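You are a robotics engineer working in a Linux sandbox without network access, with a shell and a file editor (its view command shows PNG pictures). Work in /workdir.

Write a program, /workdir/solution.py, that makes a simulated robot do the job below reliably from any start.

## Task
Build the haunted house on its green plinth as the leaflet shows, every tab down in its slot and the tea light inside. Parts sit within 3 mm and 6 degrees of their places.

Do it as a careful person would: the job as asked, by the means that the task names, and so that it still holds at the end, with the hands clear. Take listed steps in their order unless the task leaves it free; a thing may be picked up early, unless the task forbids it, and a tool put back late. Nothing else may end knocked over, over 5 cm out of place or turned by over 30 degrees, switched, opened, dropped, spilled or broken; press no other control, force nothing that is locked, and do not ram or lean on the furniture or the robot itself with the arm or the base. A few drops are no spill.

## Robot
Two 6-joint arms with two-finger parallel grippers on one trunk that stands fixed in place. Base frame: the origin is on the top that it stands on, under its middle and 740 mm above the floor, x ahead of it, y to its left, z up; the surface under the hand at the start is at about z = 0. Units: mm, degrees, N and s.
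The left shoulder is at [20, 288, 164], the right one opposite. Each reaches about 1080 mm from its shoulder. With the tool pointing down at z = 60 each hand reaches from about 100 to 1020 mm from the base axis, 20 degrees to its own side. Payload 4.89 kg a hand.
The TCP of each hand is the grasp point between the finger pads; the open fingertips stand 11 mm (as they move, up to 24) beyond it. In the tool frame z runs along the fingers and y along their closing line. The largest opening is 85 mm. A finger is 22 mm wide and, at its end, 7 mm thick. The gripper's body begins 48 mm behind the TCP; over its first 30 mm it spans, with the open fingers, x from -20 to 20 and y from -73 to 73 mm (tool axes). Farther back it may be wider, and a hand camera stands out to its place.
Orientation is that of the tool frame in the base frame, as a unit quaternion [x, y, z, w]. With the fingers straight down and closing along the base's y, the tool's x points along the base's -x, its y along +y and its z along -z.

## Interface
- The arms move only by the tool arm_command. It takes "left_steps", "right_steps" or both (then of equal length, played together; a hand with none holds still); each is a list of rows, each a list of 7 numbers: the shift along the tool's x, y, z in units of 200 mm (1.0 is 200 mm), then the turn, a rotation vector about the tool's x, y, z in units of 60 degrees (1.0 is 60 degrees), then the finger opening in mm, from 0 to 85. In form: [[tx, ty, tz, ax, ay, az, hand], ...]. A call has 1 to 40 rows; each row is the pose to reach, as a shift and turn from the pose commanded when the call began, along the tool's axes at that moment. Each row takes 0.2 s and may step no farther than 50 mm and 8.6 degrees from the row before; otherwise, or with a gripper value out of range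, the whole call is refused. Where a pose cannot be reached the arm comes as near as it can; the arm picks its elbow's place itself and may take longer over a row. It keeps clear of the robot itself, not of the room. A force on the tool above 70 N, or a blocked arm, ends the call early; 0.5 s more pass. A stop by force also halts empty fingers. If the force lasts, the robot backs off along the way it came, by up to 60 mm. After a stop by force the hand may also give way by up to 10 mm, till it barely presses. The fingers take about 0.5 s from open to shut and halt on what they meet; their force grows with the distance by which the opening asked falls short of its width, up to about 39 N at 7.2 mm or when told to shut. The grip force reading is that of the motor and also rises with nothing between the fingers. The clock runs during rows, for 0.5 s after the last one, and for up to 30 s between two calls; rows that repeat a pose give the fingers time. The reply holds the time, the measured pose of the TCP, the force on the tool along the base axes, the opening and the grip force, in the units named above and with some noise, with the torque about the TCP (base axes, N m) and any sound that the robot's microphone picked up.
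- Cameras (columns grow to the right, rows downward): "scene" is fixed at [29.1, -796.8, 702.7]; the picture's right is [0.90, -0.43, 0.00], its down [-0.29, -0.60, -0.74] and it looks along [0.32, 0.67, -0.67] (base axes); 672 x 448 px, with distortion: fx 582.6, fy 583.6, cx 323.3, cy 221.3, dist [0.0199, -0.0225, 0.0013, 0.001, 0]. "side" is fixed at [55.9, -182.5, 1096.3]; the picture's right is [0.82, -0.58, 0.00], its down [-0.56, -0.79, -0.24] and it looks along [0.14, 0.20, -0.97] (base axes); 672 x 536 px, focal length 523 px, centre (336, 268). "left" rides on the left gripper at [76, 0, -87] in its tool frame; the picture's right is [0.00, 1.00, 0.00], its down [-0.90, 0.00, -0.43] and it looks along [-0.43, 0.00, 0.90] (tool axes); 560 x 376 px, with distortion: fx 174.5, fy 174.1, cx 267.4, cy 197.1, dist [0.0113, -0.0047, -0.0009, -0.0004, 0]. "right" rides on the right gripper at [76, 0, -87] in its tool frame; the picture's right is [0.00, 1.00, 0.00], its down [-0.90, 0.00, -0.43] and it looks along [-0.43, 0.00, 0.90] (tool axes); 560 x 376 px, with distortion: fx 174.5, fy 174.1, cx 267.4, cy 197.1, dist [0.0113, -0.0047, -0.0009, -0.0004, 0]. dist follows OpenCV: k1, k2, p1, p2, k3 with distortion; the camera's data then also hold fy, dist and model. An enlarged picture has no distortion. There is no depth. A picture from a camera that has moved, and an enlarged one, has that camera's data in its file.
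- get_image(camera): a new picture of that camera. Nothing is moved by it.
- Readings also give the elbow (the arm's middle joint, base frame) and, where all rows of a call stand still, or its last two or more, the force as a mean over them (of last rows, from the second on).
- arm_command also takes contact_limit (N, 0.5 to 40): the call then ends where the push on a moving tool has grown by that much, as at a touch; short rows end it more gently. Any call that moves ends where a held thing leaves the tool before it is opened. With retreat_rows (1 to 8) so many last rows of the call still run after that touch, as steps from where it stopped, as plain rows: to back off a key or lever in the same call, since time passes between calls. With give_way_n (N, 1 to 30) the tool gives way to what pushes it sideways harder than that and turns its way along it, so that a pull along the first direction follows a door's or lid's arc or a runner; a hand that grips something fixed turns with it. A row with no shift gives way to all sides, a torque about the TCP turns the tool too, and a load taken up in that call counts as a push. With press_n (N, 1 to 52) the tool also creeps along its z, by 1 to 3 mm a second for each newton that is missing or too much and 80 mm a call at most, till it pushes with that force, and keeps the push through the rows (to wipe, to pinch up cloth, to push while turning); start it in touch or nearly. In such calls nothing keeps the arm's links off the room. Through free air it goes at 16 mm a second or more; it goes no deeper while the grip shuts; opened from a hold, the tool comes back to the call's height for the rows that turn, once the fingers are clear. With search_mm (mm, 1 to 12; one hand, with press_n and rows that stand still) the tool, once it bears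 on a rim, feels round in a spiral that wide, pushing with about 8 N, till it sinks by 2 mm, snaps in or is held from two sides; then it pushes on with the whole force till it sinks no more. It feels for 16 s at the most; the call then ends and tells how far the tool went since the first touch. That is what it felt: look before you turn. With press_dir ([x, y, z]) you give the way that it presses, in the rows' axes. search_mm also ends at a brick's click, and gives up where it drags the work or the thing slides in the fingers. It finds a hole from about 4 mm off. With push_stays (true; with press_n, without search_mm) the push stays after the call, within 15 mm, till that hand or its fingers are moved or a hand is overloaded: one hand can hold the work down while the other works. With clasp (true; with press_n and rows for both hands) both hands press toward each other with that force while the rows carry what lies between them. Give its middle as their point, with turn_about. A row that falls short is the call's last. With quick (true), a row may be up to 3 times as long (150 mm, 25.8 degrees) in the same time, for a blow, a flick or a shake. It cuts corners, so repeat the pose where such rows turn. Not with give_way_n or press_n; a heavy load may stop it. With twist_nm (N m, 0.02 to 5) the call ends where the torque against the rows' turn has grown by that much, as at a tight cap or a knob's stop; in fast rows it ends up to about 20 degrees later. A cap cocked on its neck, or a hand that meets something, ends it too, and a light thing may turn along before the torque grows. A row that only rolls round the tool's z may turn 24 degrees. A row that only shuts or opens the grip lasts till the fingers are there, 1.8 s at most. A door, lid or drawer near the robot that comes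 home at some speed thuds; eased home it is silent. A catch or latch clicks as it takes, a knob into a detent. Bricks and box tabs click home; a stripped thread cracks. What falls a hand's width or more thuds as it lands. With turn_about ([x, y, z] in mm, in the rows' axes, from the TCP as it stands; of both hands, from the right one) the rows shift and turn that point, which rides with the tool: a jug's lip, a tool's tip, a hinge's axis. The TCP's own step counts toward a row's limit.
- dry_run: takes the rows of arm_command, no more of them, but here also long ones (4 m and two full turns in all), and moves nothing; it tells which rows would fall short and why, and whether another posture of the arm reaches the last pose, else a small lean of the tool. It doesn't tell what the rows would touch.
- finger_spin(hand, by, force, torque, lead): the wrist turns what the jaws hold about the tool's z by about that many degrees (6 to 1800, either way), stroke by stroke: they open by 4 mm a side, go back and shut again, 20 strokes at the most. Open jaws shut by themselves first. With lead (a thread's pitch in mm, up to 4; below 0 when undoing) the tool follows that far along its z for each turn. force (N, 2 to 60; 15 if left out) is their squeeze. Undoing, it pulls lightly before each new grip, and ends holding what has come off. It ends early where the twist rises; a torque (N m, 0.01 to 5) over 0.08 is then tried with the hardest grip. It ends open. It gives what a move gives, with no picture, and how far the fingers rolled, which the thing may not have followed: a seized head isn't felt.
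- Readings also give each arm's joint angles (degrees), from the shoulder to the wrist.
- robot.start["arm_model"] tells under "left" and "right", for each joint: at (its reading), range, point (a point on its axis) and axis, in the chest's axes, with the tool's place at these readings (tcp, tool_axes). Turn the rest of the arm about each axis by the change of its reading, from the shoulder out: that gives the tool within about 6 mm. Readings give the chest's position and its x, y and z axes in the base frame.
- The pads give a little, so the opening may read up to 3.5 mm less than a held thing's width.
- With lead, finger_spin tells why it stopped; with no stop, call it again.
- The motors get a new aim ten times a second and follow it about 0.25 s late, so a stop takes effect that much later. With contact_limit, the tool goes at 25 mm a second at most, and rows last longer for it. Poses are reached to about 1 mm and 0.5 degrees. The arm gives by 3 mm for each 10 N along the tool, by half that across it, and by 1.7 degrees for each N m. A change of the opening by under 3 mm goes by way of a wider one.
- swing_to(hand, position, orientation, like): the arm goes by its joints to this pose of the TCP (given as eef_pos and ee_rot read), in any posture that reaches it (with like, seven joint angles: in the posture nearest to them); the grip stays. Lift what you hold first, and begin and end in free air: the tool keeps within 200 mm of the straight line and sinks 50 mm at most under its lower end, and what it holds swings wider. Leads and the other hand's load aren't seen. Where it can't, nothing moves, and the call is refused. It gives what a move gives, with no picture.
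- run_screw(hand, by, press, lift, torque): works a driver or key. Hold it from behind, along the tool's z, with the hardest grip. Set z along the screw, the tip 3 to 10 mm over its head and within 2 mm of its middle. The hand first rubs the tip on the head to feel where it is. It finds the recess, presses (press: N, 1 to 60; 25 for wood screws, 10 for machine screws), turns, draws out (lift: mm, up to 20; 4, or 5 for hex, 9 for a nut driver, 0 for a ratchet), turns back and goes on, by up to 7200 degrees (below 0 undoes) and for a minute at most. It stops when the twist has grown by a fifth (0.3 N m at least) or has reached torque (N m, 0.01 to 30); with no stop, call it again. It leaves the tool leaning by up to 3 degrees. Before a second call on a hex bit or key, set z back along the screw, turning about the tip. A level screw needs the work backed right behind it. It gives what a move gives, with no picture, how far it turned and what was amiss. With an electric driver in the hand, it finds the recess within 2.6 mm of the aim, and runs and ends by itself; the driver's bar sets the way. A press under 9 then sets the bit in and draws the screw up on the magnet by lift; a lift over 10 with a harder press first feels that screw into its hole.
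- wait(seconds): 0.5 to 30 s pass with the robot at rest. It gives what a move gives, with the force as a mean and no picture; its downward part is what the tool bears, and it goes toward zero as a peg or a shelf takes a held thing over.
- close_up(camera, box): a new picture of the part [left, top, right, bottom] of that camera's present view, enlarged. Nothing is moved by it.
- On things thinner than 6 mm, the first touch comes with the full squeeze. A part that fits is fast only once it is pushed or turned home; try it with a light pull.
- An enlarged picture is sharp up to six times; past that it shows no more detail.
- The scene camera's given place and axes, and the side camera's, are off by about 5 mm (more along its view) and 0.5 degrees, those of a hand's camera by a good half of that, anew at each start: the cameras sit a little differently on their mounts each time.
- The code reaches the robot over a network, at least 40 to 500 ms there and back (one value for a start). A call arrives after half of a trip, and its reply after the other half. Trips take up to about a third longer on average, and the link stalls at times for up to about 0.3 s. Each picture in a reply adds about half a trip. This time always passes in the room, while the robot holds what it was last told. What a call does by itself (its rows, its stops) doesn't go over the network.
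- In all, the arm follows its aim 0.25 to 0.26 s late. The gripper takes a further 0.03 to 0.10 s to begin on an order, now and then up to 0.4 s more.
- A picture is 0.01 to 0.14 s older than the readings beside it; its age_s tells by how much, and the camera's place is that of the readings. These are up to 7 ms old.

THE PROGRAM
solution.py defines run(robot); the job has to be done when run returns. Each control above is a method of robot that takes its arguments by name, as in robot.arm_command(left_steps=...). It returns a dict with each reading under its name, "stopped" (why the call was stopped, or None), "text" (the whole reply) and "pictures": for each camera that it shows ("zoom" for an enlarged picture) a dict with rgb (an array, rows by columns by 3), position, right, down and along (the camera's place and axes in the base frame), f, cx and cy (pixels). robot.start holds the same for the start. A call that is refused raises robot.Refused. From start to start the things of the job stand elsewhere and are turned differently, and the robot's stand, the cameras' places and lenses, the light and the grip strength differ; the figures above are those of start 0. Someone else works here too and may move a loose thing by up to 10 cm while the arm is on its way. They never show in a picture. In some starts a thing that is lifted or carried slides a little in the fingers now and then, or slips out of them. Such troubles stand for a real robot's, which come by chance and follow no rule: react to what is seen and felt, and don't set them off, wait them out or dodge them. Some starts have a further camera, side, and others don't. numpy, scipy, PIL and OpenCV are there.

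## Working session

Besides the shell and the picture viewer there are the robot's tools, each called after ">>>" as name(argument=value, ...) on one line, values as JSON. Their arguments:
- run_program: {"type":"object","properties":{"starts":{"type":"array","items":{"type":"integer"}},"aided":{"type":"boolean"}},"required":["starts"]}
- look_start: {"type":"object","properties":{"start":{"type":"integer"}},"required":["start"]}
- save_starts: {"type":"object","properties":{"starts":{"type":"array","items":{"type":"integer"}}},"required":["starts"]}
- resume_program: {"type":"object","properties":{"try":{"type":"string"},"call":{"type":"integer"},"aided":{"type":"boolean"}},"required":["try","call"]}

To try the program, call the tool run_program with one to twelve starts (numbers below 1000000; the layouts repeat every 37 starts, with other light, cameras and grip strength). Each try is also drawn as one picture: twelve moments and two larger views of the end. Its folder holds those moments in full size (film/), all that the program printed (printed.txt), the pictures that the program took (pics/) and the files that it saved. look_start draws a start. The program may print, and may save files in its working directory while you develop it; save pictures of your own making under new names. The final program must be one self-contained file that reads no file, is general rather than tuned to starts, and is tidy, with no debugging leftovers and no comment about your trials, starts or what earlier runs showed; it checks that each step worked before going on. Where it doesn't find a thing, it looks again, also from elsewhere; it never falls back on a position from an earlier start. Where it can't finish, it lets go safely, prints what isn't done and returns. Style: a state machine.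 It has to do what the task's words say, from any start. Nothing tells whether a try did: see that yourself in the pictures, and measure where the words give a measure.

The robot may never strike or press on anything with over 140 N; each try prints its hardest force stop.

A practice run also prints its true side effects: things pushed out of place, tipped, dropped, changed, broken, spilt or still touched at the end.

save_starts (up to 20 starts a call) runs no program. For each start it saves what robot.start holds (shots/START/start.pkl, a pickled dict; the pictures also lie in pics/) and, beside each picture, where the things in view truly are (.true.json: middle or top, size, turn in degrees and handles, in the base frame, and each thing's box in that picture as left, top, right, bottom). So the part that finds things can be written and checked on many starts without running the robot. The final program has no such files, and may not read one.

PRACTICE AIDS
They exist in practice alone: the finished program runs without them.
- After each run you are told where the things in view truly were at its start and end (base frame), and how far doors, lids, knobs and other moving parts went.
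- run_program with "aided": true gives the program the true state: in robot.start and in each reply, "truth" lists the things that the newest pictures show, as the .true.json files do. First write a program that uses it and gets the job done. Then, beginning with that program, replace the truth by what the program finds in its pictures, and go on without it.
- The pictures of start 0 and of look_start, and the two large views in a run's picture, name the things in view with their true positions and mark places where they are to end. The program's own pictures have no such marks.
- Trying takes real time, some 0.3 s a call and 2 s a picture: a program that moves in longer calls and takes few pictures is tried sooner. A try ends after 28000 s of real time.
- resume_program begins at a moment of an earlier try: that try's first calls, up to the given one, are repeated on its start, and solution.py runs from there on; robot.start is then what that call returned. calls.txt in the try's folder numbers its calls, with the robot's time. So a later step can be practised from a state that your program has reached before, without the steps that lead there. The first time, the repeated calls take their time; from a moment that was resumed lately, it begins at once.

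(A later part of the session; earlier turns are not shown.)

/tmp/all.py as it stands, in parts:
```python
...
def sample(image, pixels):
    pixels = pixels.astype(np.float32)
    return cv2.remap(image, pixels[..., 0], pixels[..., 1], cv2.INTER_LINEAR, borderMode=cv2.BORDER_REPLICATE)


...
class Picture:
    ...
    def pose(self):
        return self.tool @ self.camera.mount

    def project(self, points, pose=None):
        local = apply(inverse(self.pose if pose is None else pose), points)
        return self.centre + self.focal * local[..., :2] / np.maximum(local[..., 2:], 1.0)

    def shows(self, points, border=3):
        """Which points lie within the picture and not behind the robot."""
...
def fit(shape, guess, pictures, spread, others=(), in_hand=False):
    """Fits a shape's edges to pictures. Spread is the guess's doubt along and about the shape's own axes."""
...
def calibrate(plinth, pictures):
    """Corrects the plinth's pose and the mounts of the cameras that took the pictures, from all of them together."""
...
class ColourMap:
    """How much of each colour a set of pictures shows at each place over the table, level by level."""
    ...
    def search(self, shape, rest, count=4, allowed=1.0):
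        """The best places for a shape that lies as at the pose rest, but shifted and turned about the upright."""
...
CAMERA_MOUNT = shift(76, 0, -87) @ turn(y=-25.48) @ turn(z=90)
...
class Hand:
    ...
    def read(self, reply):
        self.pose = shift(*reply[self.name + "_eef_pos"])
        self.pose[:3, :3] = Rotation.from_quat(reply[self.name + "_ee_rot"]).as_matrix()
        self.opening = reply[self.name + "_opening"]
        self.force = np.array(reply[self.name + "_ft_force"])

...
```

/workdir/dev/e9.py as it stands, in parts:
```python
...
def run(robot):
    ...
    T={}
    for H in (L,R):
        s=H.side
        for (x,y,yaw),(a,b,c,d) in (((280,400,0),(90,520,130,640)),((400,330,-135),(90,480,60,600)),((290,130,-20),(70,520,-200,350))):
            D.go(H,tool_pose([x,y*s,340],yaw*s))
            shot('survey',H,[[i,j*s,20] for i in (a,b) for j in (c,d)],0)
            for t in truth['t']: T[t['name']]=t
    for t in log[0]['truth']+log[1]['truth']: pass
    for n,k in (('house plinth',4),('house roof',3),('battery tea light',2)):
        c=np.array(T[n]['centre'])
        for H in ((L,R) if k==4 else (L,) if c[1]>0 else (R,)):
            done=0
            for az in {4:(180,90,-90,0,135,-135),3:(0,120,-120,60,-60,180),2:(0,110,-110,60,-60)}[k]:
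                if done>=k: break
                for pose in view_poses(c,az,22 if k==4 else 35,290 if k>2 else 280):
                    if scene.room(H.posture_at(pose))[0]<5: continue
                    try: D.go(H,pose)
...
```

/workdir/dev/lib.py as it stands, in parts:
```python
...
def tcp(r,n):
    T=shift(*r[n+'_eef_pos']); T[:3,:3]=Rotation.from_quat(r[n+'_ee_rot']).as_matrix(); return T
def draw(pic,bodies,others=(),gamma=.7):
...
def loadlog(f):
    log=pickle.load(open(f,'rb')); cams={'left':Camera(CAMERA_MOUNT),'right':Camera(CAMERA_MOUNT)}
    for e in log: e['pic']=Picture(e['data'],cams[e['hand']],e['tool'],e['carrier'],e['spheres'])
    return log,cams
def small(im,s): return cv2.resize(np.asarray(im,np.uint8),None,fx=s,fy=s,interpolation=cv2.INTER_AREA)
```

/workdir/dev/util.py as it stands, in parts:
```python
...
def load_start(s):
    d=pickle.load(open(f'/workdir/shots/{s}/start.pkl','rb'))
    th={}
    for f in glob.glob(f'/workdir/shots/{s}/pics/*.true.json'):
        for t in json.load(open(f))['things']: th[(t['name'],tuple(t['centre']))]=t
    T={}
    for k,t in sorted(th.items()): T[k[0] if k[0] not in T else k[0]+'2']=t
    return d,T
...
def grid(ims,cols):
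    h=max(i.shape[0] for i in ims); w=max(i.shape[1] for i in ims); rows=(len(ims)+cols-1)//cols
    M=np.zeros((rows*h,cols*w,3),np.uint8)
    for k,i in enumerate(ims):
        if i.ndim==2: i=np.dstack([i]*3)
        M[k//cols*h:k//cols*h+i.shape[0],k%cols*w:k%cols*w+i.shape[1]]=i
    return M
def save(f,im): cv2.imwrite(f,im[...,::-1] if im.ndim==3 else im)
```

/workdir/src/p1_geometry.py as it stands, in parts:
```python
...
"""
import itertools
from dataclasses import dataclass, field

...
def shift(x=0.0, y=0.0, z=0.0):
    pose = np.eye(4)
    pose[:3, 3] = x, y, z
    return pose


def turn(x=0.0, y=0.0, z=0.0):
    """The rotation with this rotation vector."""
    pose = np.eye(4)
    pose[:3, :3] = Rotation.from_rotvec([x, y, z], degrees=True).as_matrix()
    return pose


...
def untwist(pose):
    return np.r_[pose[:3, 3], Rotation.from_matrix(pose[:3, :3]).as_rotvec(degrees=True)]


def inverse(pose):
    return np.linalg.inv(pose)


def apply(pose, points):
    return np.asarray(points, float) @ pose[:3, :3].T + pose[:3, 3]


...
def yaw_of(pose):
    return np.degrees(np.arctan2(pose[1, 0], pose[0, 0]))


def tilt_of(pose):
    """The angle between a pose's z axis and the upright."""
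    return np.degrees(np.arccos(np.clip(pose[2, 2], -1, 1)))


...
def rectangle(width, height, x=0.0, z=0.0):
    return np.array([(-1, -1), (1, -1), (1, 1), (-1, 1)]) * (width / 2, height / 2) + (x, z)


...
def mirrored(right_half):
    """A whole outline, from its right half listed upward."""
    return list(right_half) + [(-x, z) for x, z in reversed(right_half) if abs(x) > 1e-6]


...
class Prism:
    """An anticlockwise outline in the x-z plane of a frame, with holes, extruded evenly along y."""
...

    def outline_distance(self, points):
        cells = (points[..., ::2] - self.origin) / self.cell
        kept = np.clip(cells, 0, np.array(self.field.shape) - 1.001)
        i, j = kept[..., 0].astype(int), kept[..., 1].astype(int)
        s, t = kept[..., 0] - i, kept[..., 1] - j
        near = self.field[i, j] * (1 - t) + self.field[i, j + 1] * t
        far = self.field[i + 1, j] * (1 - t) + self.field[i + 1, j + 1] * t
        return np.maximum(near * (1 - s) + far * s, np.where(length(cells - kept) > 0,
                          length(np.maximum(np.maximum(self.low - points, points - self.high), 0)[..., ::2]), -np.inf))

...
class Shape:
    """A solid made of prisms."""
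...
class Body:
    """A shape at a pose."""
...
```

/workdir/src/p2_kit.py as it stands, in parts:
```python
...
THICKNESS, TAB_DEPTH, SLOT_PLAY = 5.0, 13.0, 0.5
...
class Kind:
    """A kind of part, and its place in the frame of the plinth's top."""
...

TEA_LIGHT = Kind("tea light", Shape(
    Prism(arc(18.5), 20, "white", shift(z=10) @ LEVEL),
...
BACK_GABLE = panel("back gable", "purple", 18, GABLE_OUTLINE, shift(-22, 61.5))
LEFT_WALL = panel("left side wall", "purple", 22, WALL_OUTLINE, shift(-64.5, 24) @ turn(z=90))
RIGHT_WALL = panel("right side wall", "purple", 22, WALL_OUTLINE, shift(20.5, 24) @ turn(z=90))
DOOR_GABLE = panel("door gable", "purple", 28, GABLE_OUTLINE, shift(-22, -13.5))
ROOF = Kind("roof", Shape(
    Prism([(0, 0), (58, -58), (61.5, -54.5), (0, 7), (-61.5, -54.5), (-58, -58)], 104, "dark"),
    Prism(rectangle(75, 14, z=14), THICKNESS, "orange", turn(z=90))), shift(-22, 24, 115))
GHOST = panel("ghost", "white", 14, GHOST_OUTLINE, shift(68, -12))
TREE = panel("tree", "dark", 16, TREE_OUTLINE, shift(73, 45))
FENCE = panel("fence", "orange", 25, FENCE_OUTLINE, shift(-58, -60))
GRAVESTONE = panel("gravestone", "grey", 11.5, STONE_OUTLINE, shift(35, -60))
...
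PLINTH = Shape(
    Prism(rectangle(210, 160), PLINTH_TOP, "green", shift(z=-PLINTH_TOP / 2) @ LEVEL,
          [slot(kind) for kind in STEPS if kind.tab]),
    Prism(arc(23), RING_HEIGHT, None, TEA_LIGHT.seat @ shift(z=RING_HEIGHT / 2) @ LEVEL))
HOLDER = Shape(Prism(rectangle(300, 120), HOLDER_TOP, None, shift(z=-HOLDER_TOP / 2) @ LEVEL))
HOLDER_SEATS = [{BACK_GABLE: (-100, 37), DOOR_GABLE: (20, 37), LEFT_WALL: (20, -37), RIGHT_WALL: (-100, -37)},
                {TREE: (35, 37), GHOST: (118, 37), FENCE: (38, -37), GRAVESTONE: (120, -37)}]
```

View /tmp/m.png

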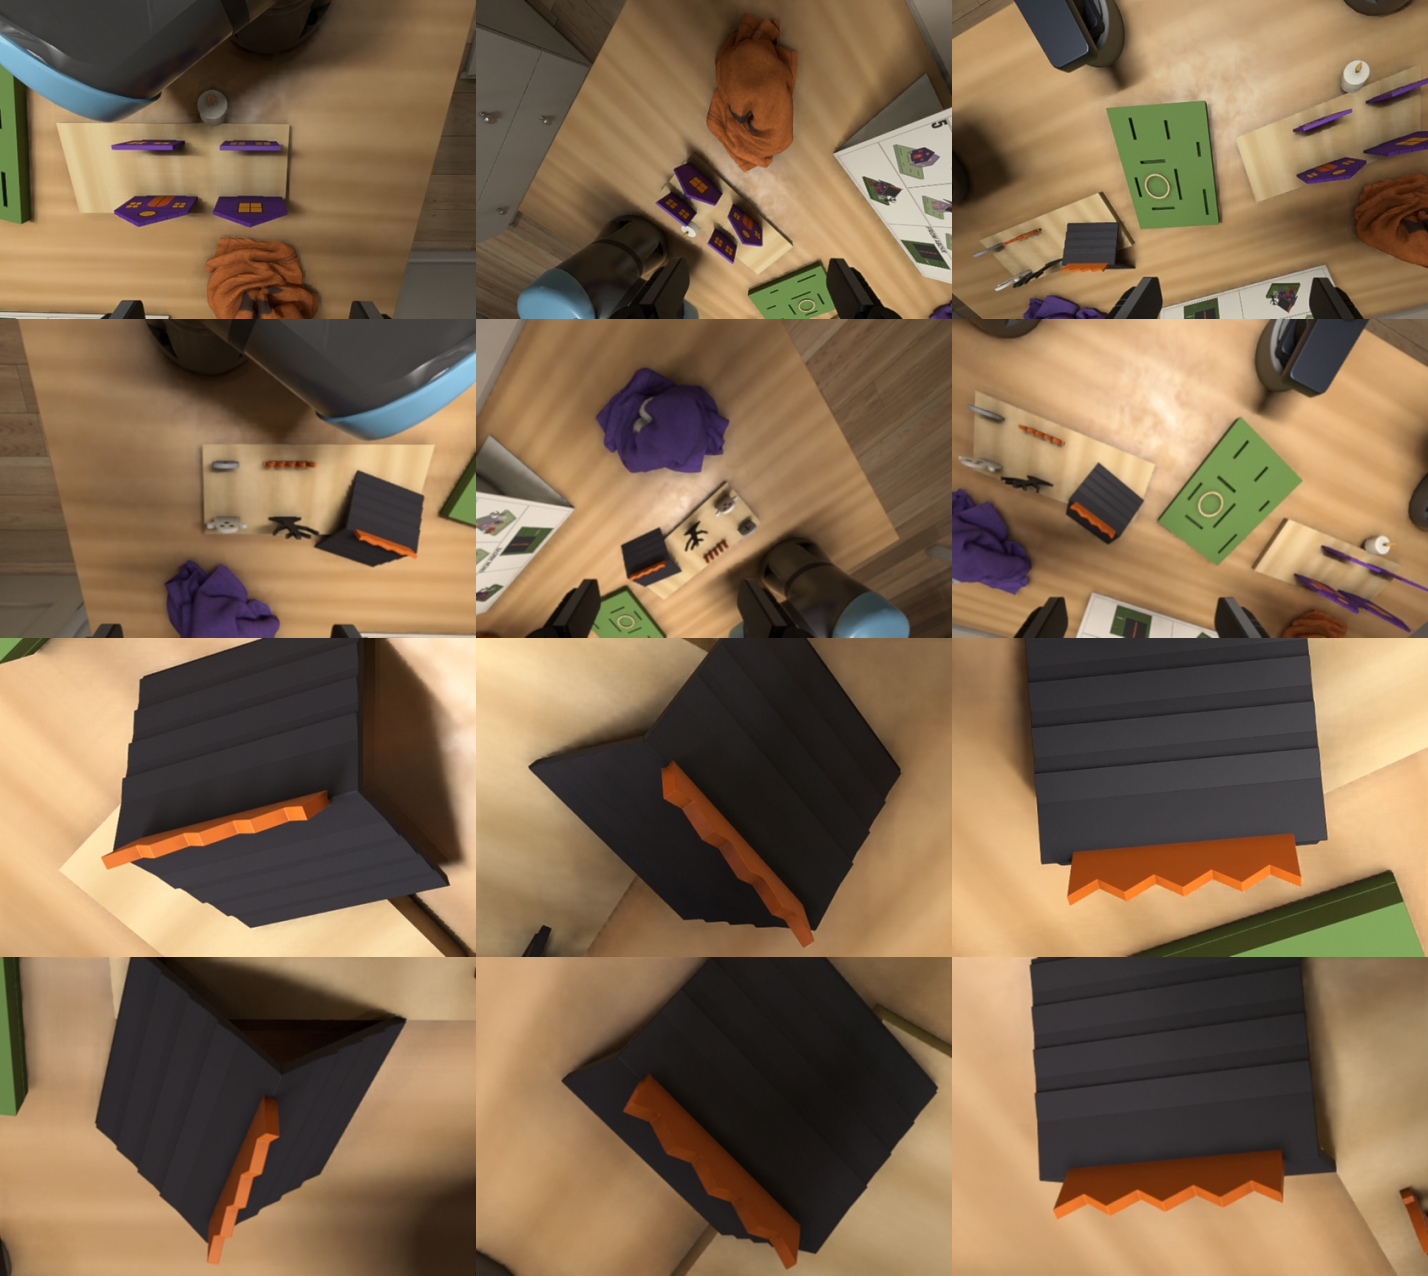

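```bash
cd /workdir; python3 - <<'E'
s=open('src/p1_geometry.py').read()
s=s.replace("import itertools\n","import copy\nimport itertools\n")
s=s.replace('''    def outline_distance(self, points):''','''    def moved(self, pose):
        prism = copy.copy(self)
        prism.frame = pose @ self.frame
        return prism

    def outline_distance(self, points):''')
open('src/p1_geometry.py','w').write(s)
s=open('src/p2_kit.py').read()
a=s.index('HOLDER_SEATS')
s=s[:a]+'''HOLDER_SEATS = [
    {BACK_GABLE: shift(-100, 37), DOOR_GABLE: shift(20, 37), LEFT_WALL: shift(20, -37), RIGHT_WALL: shift(-100, -37)},
    {TREE: shift(35, 37), GHOST: shift(118, 37), FENCE: shift(38, -37), GRAVESTONE: shift(120, -37)}]
FULL_HOLDERS = [Shape(*HOLDER.prisms, *(kind.shape.prisms[0].moved(seat) for kind, seat in seats.items()))
                for seats in HOLDER_SEATS]
'''
s=s.replace('''    Prism(rectangle(75, 14, z=14), THICKNESS, "orange", turn(z=90))), shift(-22, 24, 115))''','''    Prism(CREST_OUTLINE, THICKNESS, "orange", turn(z=90))), shift(-22, 24, 115))''')
s=s.replace('''TEA_LIGHT = Kind(''','''CREST_OUTLINE = mirrored([(36, 4), (36, 23), (27, 18), (18, 23), (9, 18), (0, 23)])

TEA_LIGHT = Kind(''',1)
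open('src/p2_kit.py','w').write(s)
E
cat > /tmp/t4.py <<'E'
exec(open('/workdir/dev/lib.py').read())
out={}
for s in (0,13,19,23,25):
    log,cams=loadlog(f'/workdir/runs/012_start{s}/log.pkl'); T={t['name']:t for e in log for t in e['truth']}
    sv=[e['pic'] for e in log if e['tag']=='survey']
    G=np.stack(np.meshgrid(np.arange(100,440,10),np.arange(-600,600,10),[0]),-1).reshape(-1,3)
    for c in cams.values():
        c.wood=np.median(np.concatenate([sample(p.rgb,p.project(G[p.shows(G)])[None])[0] for p in sv if p.camera is c]),0)
    print('start',s,[c.wood for c in cams.values()])
    t=time.time(); cm=ColourMap(sv)
    def rep(name,shape,rest,spread,pics=sv):
        t=time.time(); pl=cm.search(shape,rest); t1=time.time()-t; best=None
        print(' ',name,T[name]['centre'],T[name]['yaw'],T[name]['tilt'],round(t1,1))
        for sc,P in pl[:3]:
            m=fit(shape,P,pics,np.array(spread)); print('     %.2f'%sc,P[:2,3],round(yaw_of(P)),'->',apply(m.pose,shape.centre),round(yaw_of(m.pose),1),round(tilt_of(m.pose),1),'%.2f'%m.support,m.count,round(time.time()-t,1))
            if best is None or m.support>best.support: best=m
        return best
    m=rep('house plinth',PLINTH,shift(z=24),[6,6,1,0,0,4]); pl=Body(PLINTH,m.pose)
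    print('  cal',calibrate(pl,[e['pic'] for e in log if e['tag']=='house plinth']),untwist(turn(z=-yaw_of(pl.pose))@pl.pose)[3:5],pl.pose[:3,2]*57.3,pl.pose[:3,3],[untwist(inverse(CAMERA_MOUNT)@c.mount) for c in cams.values()])
    cm=ColourMap(sv)
    w=rep('wall holder',FULL_HOLDERS[0],shift(z=16),[6,6,.5,0,0,2.5])
    f=rep('figure holder',FULL_HOLDERS[1],shift(z=16),[6,6,.5,0,0,2.5])
    r=rep('house roof',ROOF.shape,shift(z=66),[7,7,5,5,5,6])
    te=rep('battery tea light',TEA_LIGHT.shape,shift(z=0),[4,4,3,3,3,0])
    out[s]=dict(mount={n:c.mount for n,c in cams.items()},wood={n:c.wood for n,c in cams.items()},plinth=pl.pose,w=w.pose,f=f.pose,r=r.pose,t=te.pose)
pickle.dump(out,open('/tmp/sv.pkl','wb'))
E
python3 /tmp/t4.py
```

```text
start 0 [array([180.97, 151.94, 108.23], dtype=float32), array([184.95, 155.07, 108.62], dtype=float32)]
  house plinth [400.0, -45.0, 15.0] 174.0 0 1.1
     0.34 [404. -44.] -3 -> [398.72 -43.53  13.02] -5.9 0.0 0.55 1477 2.3
     0.34 [404. -44.] 172 -> [398.46 -43.31  13.38] 174.0 0.0 0.87 1713 3.8
     0.28 [424. -72.] 88 -> [419.3  -70.89  14.53] 84.0 0.0 0.37 1624 5.3
  cal True [-0.04  0.01] [-0.02 -0.03 57.3 ] [400.18 -44.93  20.8 ] [array([-0.93, -3.05, -3.97, -0.09, -0.1 ,  0.21]), array([-0.11, -0.11,  1.08, -0.08, -0.26,  0.32])]
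  wall holder [250.0, 245.0, 8.0] -95.0 0 2.0
     0.46 [252. 248.] -96 -> [251.1  245.97  62.96] -95.3 0.0 0.86 2214 4.1
     0.33 [248. 220.] -96 -> [251.1  245.96  62.95] -95.3 0.0 0.86 2214 5.8
     0.33 [260. 332.] 84 -> [259.69 336.16  64.72] 84.9 0.0 0.56 2190 7.4
  figure holder [273.0, -330.0, 8.0] -90.0 0 1.7
     0.33 [ 272. -332.] -90 -> [ 271.86 -329.27   49.44] -89.6 0.0 0.70 2673 4.2
     0.17 [ 272. -360.] -90 -> [ 270.59 -342.18   51.48] -90.2 0.0 0.52 2604 6.1
     0.15 [568. 488.] -54 -> [565.91 485.21  51.99] -53.5 0.0 0.22 944 6.8
  house roof [342.0, -221.0, 48.0] -114.0 8 0.4
     0.41 [ 340. -216.] -110 -> [ 341.79 -221.7    44.05] -114.3 8.0 0.86 993 1.1
     0.40 [ 344. -220.] 68 -> [ 341.87 -221.74   44.05] 65.7 8.0 0.86 993 2.1
     0.26 [ 336. -216.] -137 -> [ 341.66 -221.65   44.03] -114.3 8.0 0.89 992 2.9
  battery tea light [373.0, 139.0, 18.0] 59.0 0 0.1
     0.67 [372. 136.] 47 -> [371.95 138.35  12.59] 46.7 1.5 0.86 504 0.9
     0.43 [ 56. 660.] -142 -> [ 56.77 659.89  17.61] -141.9 0.2 0.15 123 1.0
     0.38 [504. 660.] 125 -> [503.94 660.07  18.  ] 124.6 0.0 0.06 84 1.1
start 13 [array([149.56, 132.16,  84.36], dtype=float32), array([160.33, 135.91,  88.37], dtype=float32)]
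  house plinth [226.0, 18.0, 15.0] 164.0 0 1.0
     0.22 [224.  16.] -15 -> [223.76  16.22  14.64] -16.1 0.0 0.31 1344 2.3
     0.21 [228.  20.] 163 -> [225.73  19.45  14.34] 164.0 0.0 0.72 1430 3.7
     0.17 [220.  -8.] 154 -> [224.32  17.01  13.88] 162.7 0.0 0.65 1437 5.9
  cal True [-0.04 -0.01] [ 0.   -0.04 57.3 ] [225.61  17.51  26.36] [array([-15.63,   1.02,  -3.16,  -0.48,   4.03,  -8.37]), array([-18.72,   0.66,  -2.29,  -0.16,   4.01,  -8.17])]
  wall holder [273.0, 300.0, 8.0] -90.0 0 2.0
     0.22 [ 524. -328.] 66 -> [ 523.08 -326.22   65.17] 64.6 0.0 0.23 1372 3.8
     0.19 [ 484. -412.] -147 -> [ 476.94 -401.6    65.46] -148.0 0.0 0.25 1435 4.8
     0.19 [ 532. -340.] 96 -> [ 526.77 -331.39   65.45] 96.0 0.0 0.19 1295 5.7
  figure holder [273.0, -280.0, 8.0] -90.0 0 1.4
     0.18 [ 260. -292.] -81 -> [ 267.66 -297.11   51.22] -80.9 0.0 0.34 2783 3.6
     0.17 [ 84. 540.] 93 -> [ 81.96 541.4   52.06] 93.5 0.0 0.12 1032 4.6
     0.16 [116. 548.] 108 -> [117.62 545.43  51.98] 110.1 0.0 0.12 1119 6.1
  house roof [323.0, -197.0, 48.0] -19.0 8 0.5
     0.22 [496. 500.] -105 -> [499.94 497.99  48.16] -109.4 2.3 0.29 364 1.2
     0.21 [512. 484.] -160 -> [513.73 485.99  50.1 ] -161.4 3.6 0.28 369 1.5
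     0.20 [468. 508.] -87 -> [474.53 507.82  47.5 ] -84.8 1.8 0.31 408 2.0
  battery tea light [191.0, 353.0, 25.0] 5.0 28 0.1
     0.45 [560. 236.] -126 -> [554.81 242.55  17.03] -126.3 6.2 0.31 252 0.4
     0.39 [ 548. -624.] 156 -> [ 547.23 -624.38   17.75] 155.8 0.4 0.34 79 0.6
     0.37 [ 56. 664.] -142 -> [ 58.64 668.94  18.62] -141.9 0.7 0.17 123 1.2
start 19 [array([169.34, 146.28,  95.31], dtype=float32), array([158.83, 135.48,  90.09], dtype=float32)]
  house plinth [207.0, 16.0, 15.0] 84.0 0 1.8
     0.25 [200.  16.] -97 -> [200.25  12.69  15.27] -96.1 0.0 0.37 1381 3.4
     0.24 [204.  12.] 82 -> [202.98  15.87  13.84] 83.8 0.0 0.70 1323 4.5
     0.21 [192.  28.] 15 -> [196.75  22.21  14.19] 16.2 0.0 0.19 1237 5.9
  cal True [-0.02  0.  ] [-0.02  0.   57.3 ] [206.62  15.41  26.03] [array([ 2.63,  3.7 ,  1.7 , -0.27,  0.23, -0.18]), array([-0.92,  0.95, -0.44, -0.51,  0.15, -0.08])]
  wall holder [224.0, 298.0, 8.0] -90.0 0 2.9
     0.43 [224. 296.] -90 -> [223.24 300.03  67.9 ] -89.9 0.0 0.90 2027 5.2
     0.36 [224. 380.] 90 -> [223.38 389.93  66.38] 90.3 0.0 0.54 1963 7.1
     0.31 [224. 268.] -90 -> [223.24 300.01  67.9 ] -89.9 0.0 0.89 2027 8.8
  figure holder [223.0, -280.0, 8.0] -90.0 0 1.4
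     0.38 [ 224. -284.] -90 -> [ 223.8  -280.28   53.31] -89.9 0.0 0.85 2699 4.1
     0.20 [296. 372.] 90 -> [302.48 368.16  51.75] 87.3 0.0 0.30 2520 6.2
     0.19 [ 224. -312.] -90 -> [ 223.93 -293.36   53.2 ] -89.8 0.0 0.58 2651 8.6
  house roof [126.0, -186.0, 51.0] 74.0 9 0.4
     0.43 [ 124. -188.] -105 -> [ 127.   -186.05   49.82] -106.4 9.6 0.77 757 1.0
     0.40 [ 128. -188.] 73 -> [ 127.05 -186.08   49.91] 73.6 9.6 0.75 757 1.5
     0.29 [  96. -180.] -105 -> [ 126.2  -185.9    49.37] -106.4 10.3 0.75 756 2.0
  battery tea light [265.0, 492.0, 18.0] 40.0 0 0.1
     0.57 [264. 496.] -80 -> [264.91 491.2   19.32] -79.6 0.8 0.74 375 0.5
     0.42 [ 508. -668.] 47 -> [ 504.69 -670.86   17.78] 46.7 2.8 0.28 120 0.6
     0.41 [ 56. 668.] -126 -> [ 55.73 667.56  17.99] -126.4 0.1 0.06 123 0.7
start 23 [array([177.15, 154.47, 101.7 ], dtype=float32), array([163.09, 131.18,  85.53], dtype=float32)]
  house plinth [298.0, 20.0, 15.0] -93.0 0 0.9
     0.32 [304.  20.] 88 -> [299.24  19.15  13.7 ] 86.8 0.0 0.48 1508 2.2
     0.30 [300.  20.] -97 -> [298.56  20.86  15.81] -93.3 0.0 0.87 1473 3.4
     0.27 [308.   8.] -163 -> [304.96  13.56  14.56] -160.9 0.0 0.21 1425 4.3
  cal True [-0.06 -0.05] [ 0.06  0.05 57.3 ] [297.63  20.25  26.1 ] [array([ 2.61, -1.4 , -5.23, -0.18, -0.23, -0.18]), array([-2.08,  0.35, -7.01, -0.03,  0.11, -0.14])]
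  wall holder [273.0, 300.0, 8.0] -90.0 0 1.8
     0.39 [272. 300.] -90 -> [272.63 300.19  67.33] -89.7 0.0 0.84 2134 3.3
     0.31 [272. 384.] 90 -> [272.39 391.45  65.52] 89.9 0.0 0.55 2080 4.8
     0.28 [ 508. -356.] 57 -> [ 504.75 -358.89   65.49] 56.4 0.0 0.26 1356 5.9
  figure holder [273.0, -280.0, 8.0] -90.0 0 1.5
     0.31 [ 276. -284.] -90 -> [ 274.68 -280.89   53.13] -89.8 0.0 0.74 2842 3.9
     0.17 [432. 400.] 123 -> [432.68 398.19  51.63] 120.3 0.0 0.31 2095 5.8
     0.17 [436. 400.] 162 -> [437.56 400.06  51.94] 161.4 0.0 0.33 2317 7.8
  house roof [294.0, -192.0, 56.0] -26.0 0 0.4
     0.41 [ 296. -188.] 155 -> [ 294.01 -192.51   57.07] 154.2 1.2 0.71 1039 1.1
     0.40 [ 292. -196.] -28 -> [ 294.02 -192.52   57.06] -25.8 1.2 0.71 1039 1.8
     0.27 [ 308. -160.] 159 -> [ 294.84 -191.43   56.6 ] 153.7 1.1 0.74 1033 2.5
  battery tea light [342.0, 481.0, 18.0] -177.0 0 0.1
     0.56 [ 508. -660.] 78 -> [ 509.54 -655.59   17.45] 77.9 0.8 0.34 68 0.2
     0.56 [340. 484.] -80 -> [340.38 480.91  19.32] -79.6 1.2 0.71 394 0.6
     0.41 [ 56. 668.] -126 -> [ 56.59 666.2   17.14] -126.4 0.6 0.07 123 0.7
start 25 [array([177.5 , 145.24,  98.81], dtype=float32), array([142.2 , 122.54,  84.  ], dtype=float32)]
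  house plinth [373.0, 1.0, 15.0] 9.0 0 0.9
     0.36 [372.   0.] 6 -> [373.25   1.59  12.99] 9.5 0.0 0.73 1509 2.1
     0.34 [376.   0.] -172 -> [373.9    1.5   12.95] -170.6 0.0 0.45 1560 3.3
     0.28 [384.  16.] -58 -> [384.71  10.76  14.07] -55.4 0.0 0.20 1569 4.4
  cal True [-0.05  0.05] [ 0.04  0.06 57.3 ] [373.16   1.    22.52] [array([-2.1 , -4.01, -2.38, -0.17,  0.24, -0.98]), array([-3.64, -2.14, -2.81, -0.24,  0.49, -1.15])]
  wall holder [260.0, 298.0, 8.0] -97.0 0 1.7
     0.29 [256. 296.] -96 -> [262.13 296.68  65.17] -95.4 0.0 0.67 2204 3.3
     0.28 [ 508. -352.] 57 -> [ 505.03 -357.29   65.46] 56.4 0.0 0.25 1350 4.3
     0.27 [ 520. -396.] 21 -> [ 526.5  -399.46   65.55] 19.3 0.0 0.27 1262 5.2
  figure holder [273.0, -280.0, 8.0] -90.0 0 1.3
     0.25 [ 272. -280.] -87 -> [ 275.05 -281.49   51.46] -88.5 0.0 0.61 2867 3.7
     0.16 [ 56. -80.] 54 -> [ 42.69 -81.72  51.92] 53.4 0.0 0.16 1500 5.0
     0.15 [556. 540.] -54 -> [555.35 540.37  52.01] -55.0 0.0 0.22 662 5.6
  house roof [160.0, -231.0, 48.0] 87.0 10 0.4
     0.43 [ 160. -236.] -92 -> [ 162.62 -235.48   42.73] -91.3 10.0 0.69 801 1.0
     0.40 [ 164. -236.] 86 -> [ 162.65 -235.48   42.75] 88.7 9.9 0.69 801 1.6
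     0.28 [ 188. -236.] -92 -> [ 163.12 -235.46   42.89] -91.4 9.3 0.70 794 2.1
  battery tea light [146.0, 0.0, 18.0] -90.0 0 0.1
     0.62 [144.  -4.] -80 -> [145.6   -7.06  21.99] -79.7 5.0 0.69 336 0.4
     0.46 [ 512. -664.] 156 -> [ 517.51 -656.18   17.95] 155.8 0.9 0.22 57 0.6
     0.44 [ 56. 664.] -142 -> [ 55.34 661.55  17.56] -141.9 0.6 0.07 123 0.9
```

```bash
cd /workdir; python3 - <<'E'
exec(open('/workdir/dev/lib.py').read())
for s in range(37):
    d,T=load_start(s); o=[]
    for n in ('left','right'):
        c=d['pictures'][n]; C=shift(*c['position']); C[:3,:3]=np.c_[c['right'],c['down'],c['along']]
        o.append(untwist(inverse(CAMERA_MOUNT)@inverse(tcp(d,n))@C))
    if np.abs(o[0]).max()>2.5 or c['f']!=174.5 or s<3: print(s,o,c['f'],c['cx'],c['rgb'].shape)
log,_=loadlog('runs/012_start13/log.pkl')
for e in log[:8]:
    c=e['data']; C=shift(*c['position']); C[:3,:3]=np.c_[c['right'],c['down'],c['along']]; print(untwist(inverse(CAMERA_MOUNT)@inverse(e['tool'])@C))
E
```

```text
0 [array([-0.05,  0.36, -0.05,  0.  , -0.11,  0.07]), array([ 0.38,  0.5 ,  0.57, -0.01, -0.1 ,  0.09])] 174.5 267.4 (376, 560, 3)
1 [array([ 0.2 , -0.91, -0.88, -0.12, -0.01,  0.05]), array([-0.7 , -1.35, -0.65, -0.07,  0.04,  0.09])] 174.5 267.4 (376, 560, 3)
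2 [array([-0.9 , -0.55, -0.48, -0.02, -0.02,  0.07]), array([-1.4 , -0.13,  0.27,  0.01, -0.  ,  0.07])] 174.5 267.4 (376, 560, 3)
[-1.07 -0.59 -0.45  0.06  0.17  0.18]
[-0.09  0.48  0.13  0.1  -0.04  0.05]
[-0.68 -0.19 -0.34  0.11  0.01  0.17]
[-1.7  -0.09 -0.1   0.06  0.11  0.15]
[ 1.04 -1.63 -0.38 -0.15 -0.2   0.04]
[-1.72 -0.83 -0.2  -0.16  0.19  0.06]
[-0.72 -0.55 -0.49 -0.06 -0.01  0.12]
[-0.57  0.85 -0.15  0.14  0.03  0.03]
```

```bash
cd /workdir; python3 - <<'E'
exec(open('/workdir/dev/lib.py').read())
log,cams=loadlog('runs/012_start13/log.pkl')
pl=Body(PLINTH,shift(226,18,26)@turn(z=164))
ims=[]
for e in log:
    if e['tag']=='house plinth':
        p=e['pic']; m=fit(PLINTH,pl.pose,[p],np.array([4,4,3,.3,.3,1.5])); print(e['hand'],p.pose[:3,3],untwist(inverse(pl.pose)@m.pose),m.support,m.count)
        ims.append(small(draw(p,[pl]),.7))
save('/tmp/m.png',grid(ims,4))
E
```

```text
left [117.9   14.63 286.  ] [ 0.27  2.47 -3.67  0.   -0.41 -0.29] 0.9875368924744158 331
left [225.88 127.   282.8 ] [ 2.56  0.57 -3.8  -0.41 -0.22 -0.41] 0.9534258850617334 383
left [226.11 -91.05 283.81] [-2.36  0.64 -3.72  0.36  0.08 -0.3 ] 0.9852260236018009 382
left [335.07  18.83 283.55] [ 0.5  -1.93 -3.67 -0.12  0.32 -0.39] 0.9900242058576736 338
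right [113.8  18.8 283.1] [-0.25  0.27 -2.1   0.06 -0.03 -0.11] 0.9619440274452096 334
right [225.98 125.87 284.18] [-0.87  1.58 -2.35  0.07 -0.17 -0.21] 0.9696267044181546 377
right [225.25 -89.5  284.1 ] [ 1.56 -0.57 -2.79 -0.07 -0.09 -0.08] 0.9666585632867738 378
right [334.45  18.35 283.9 ] [ 1.09  2.01 -2.42 -0.18  0.09 -0.13] 0.9777646117661831 337
```

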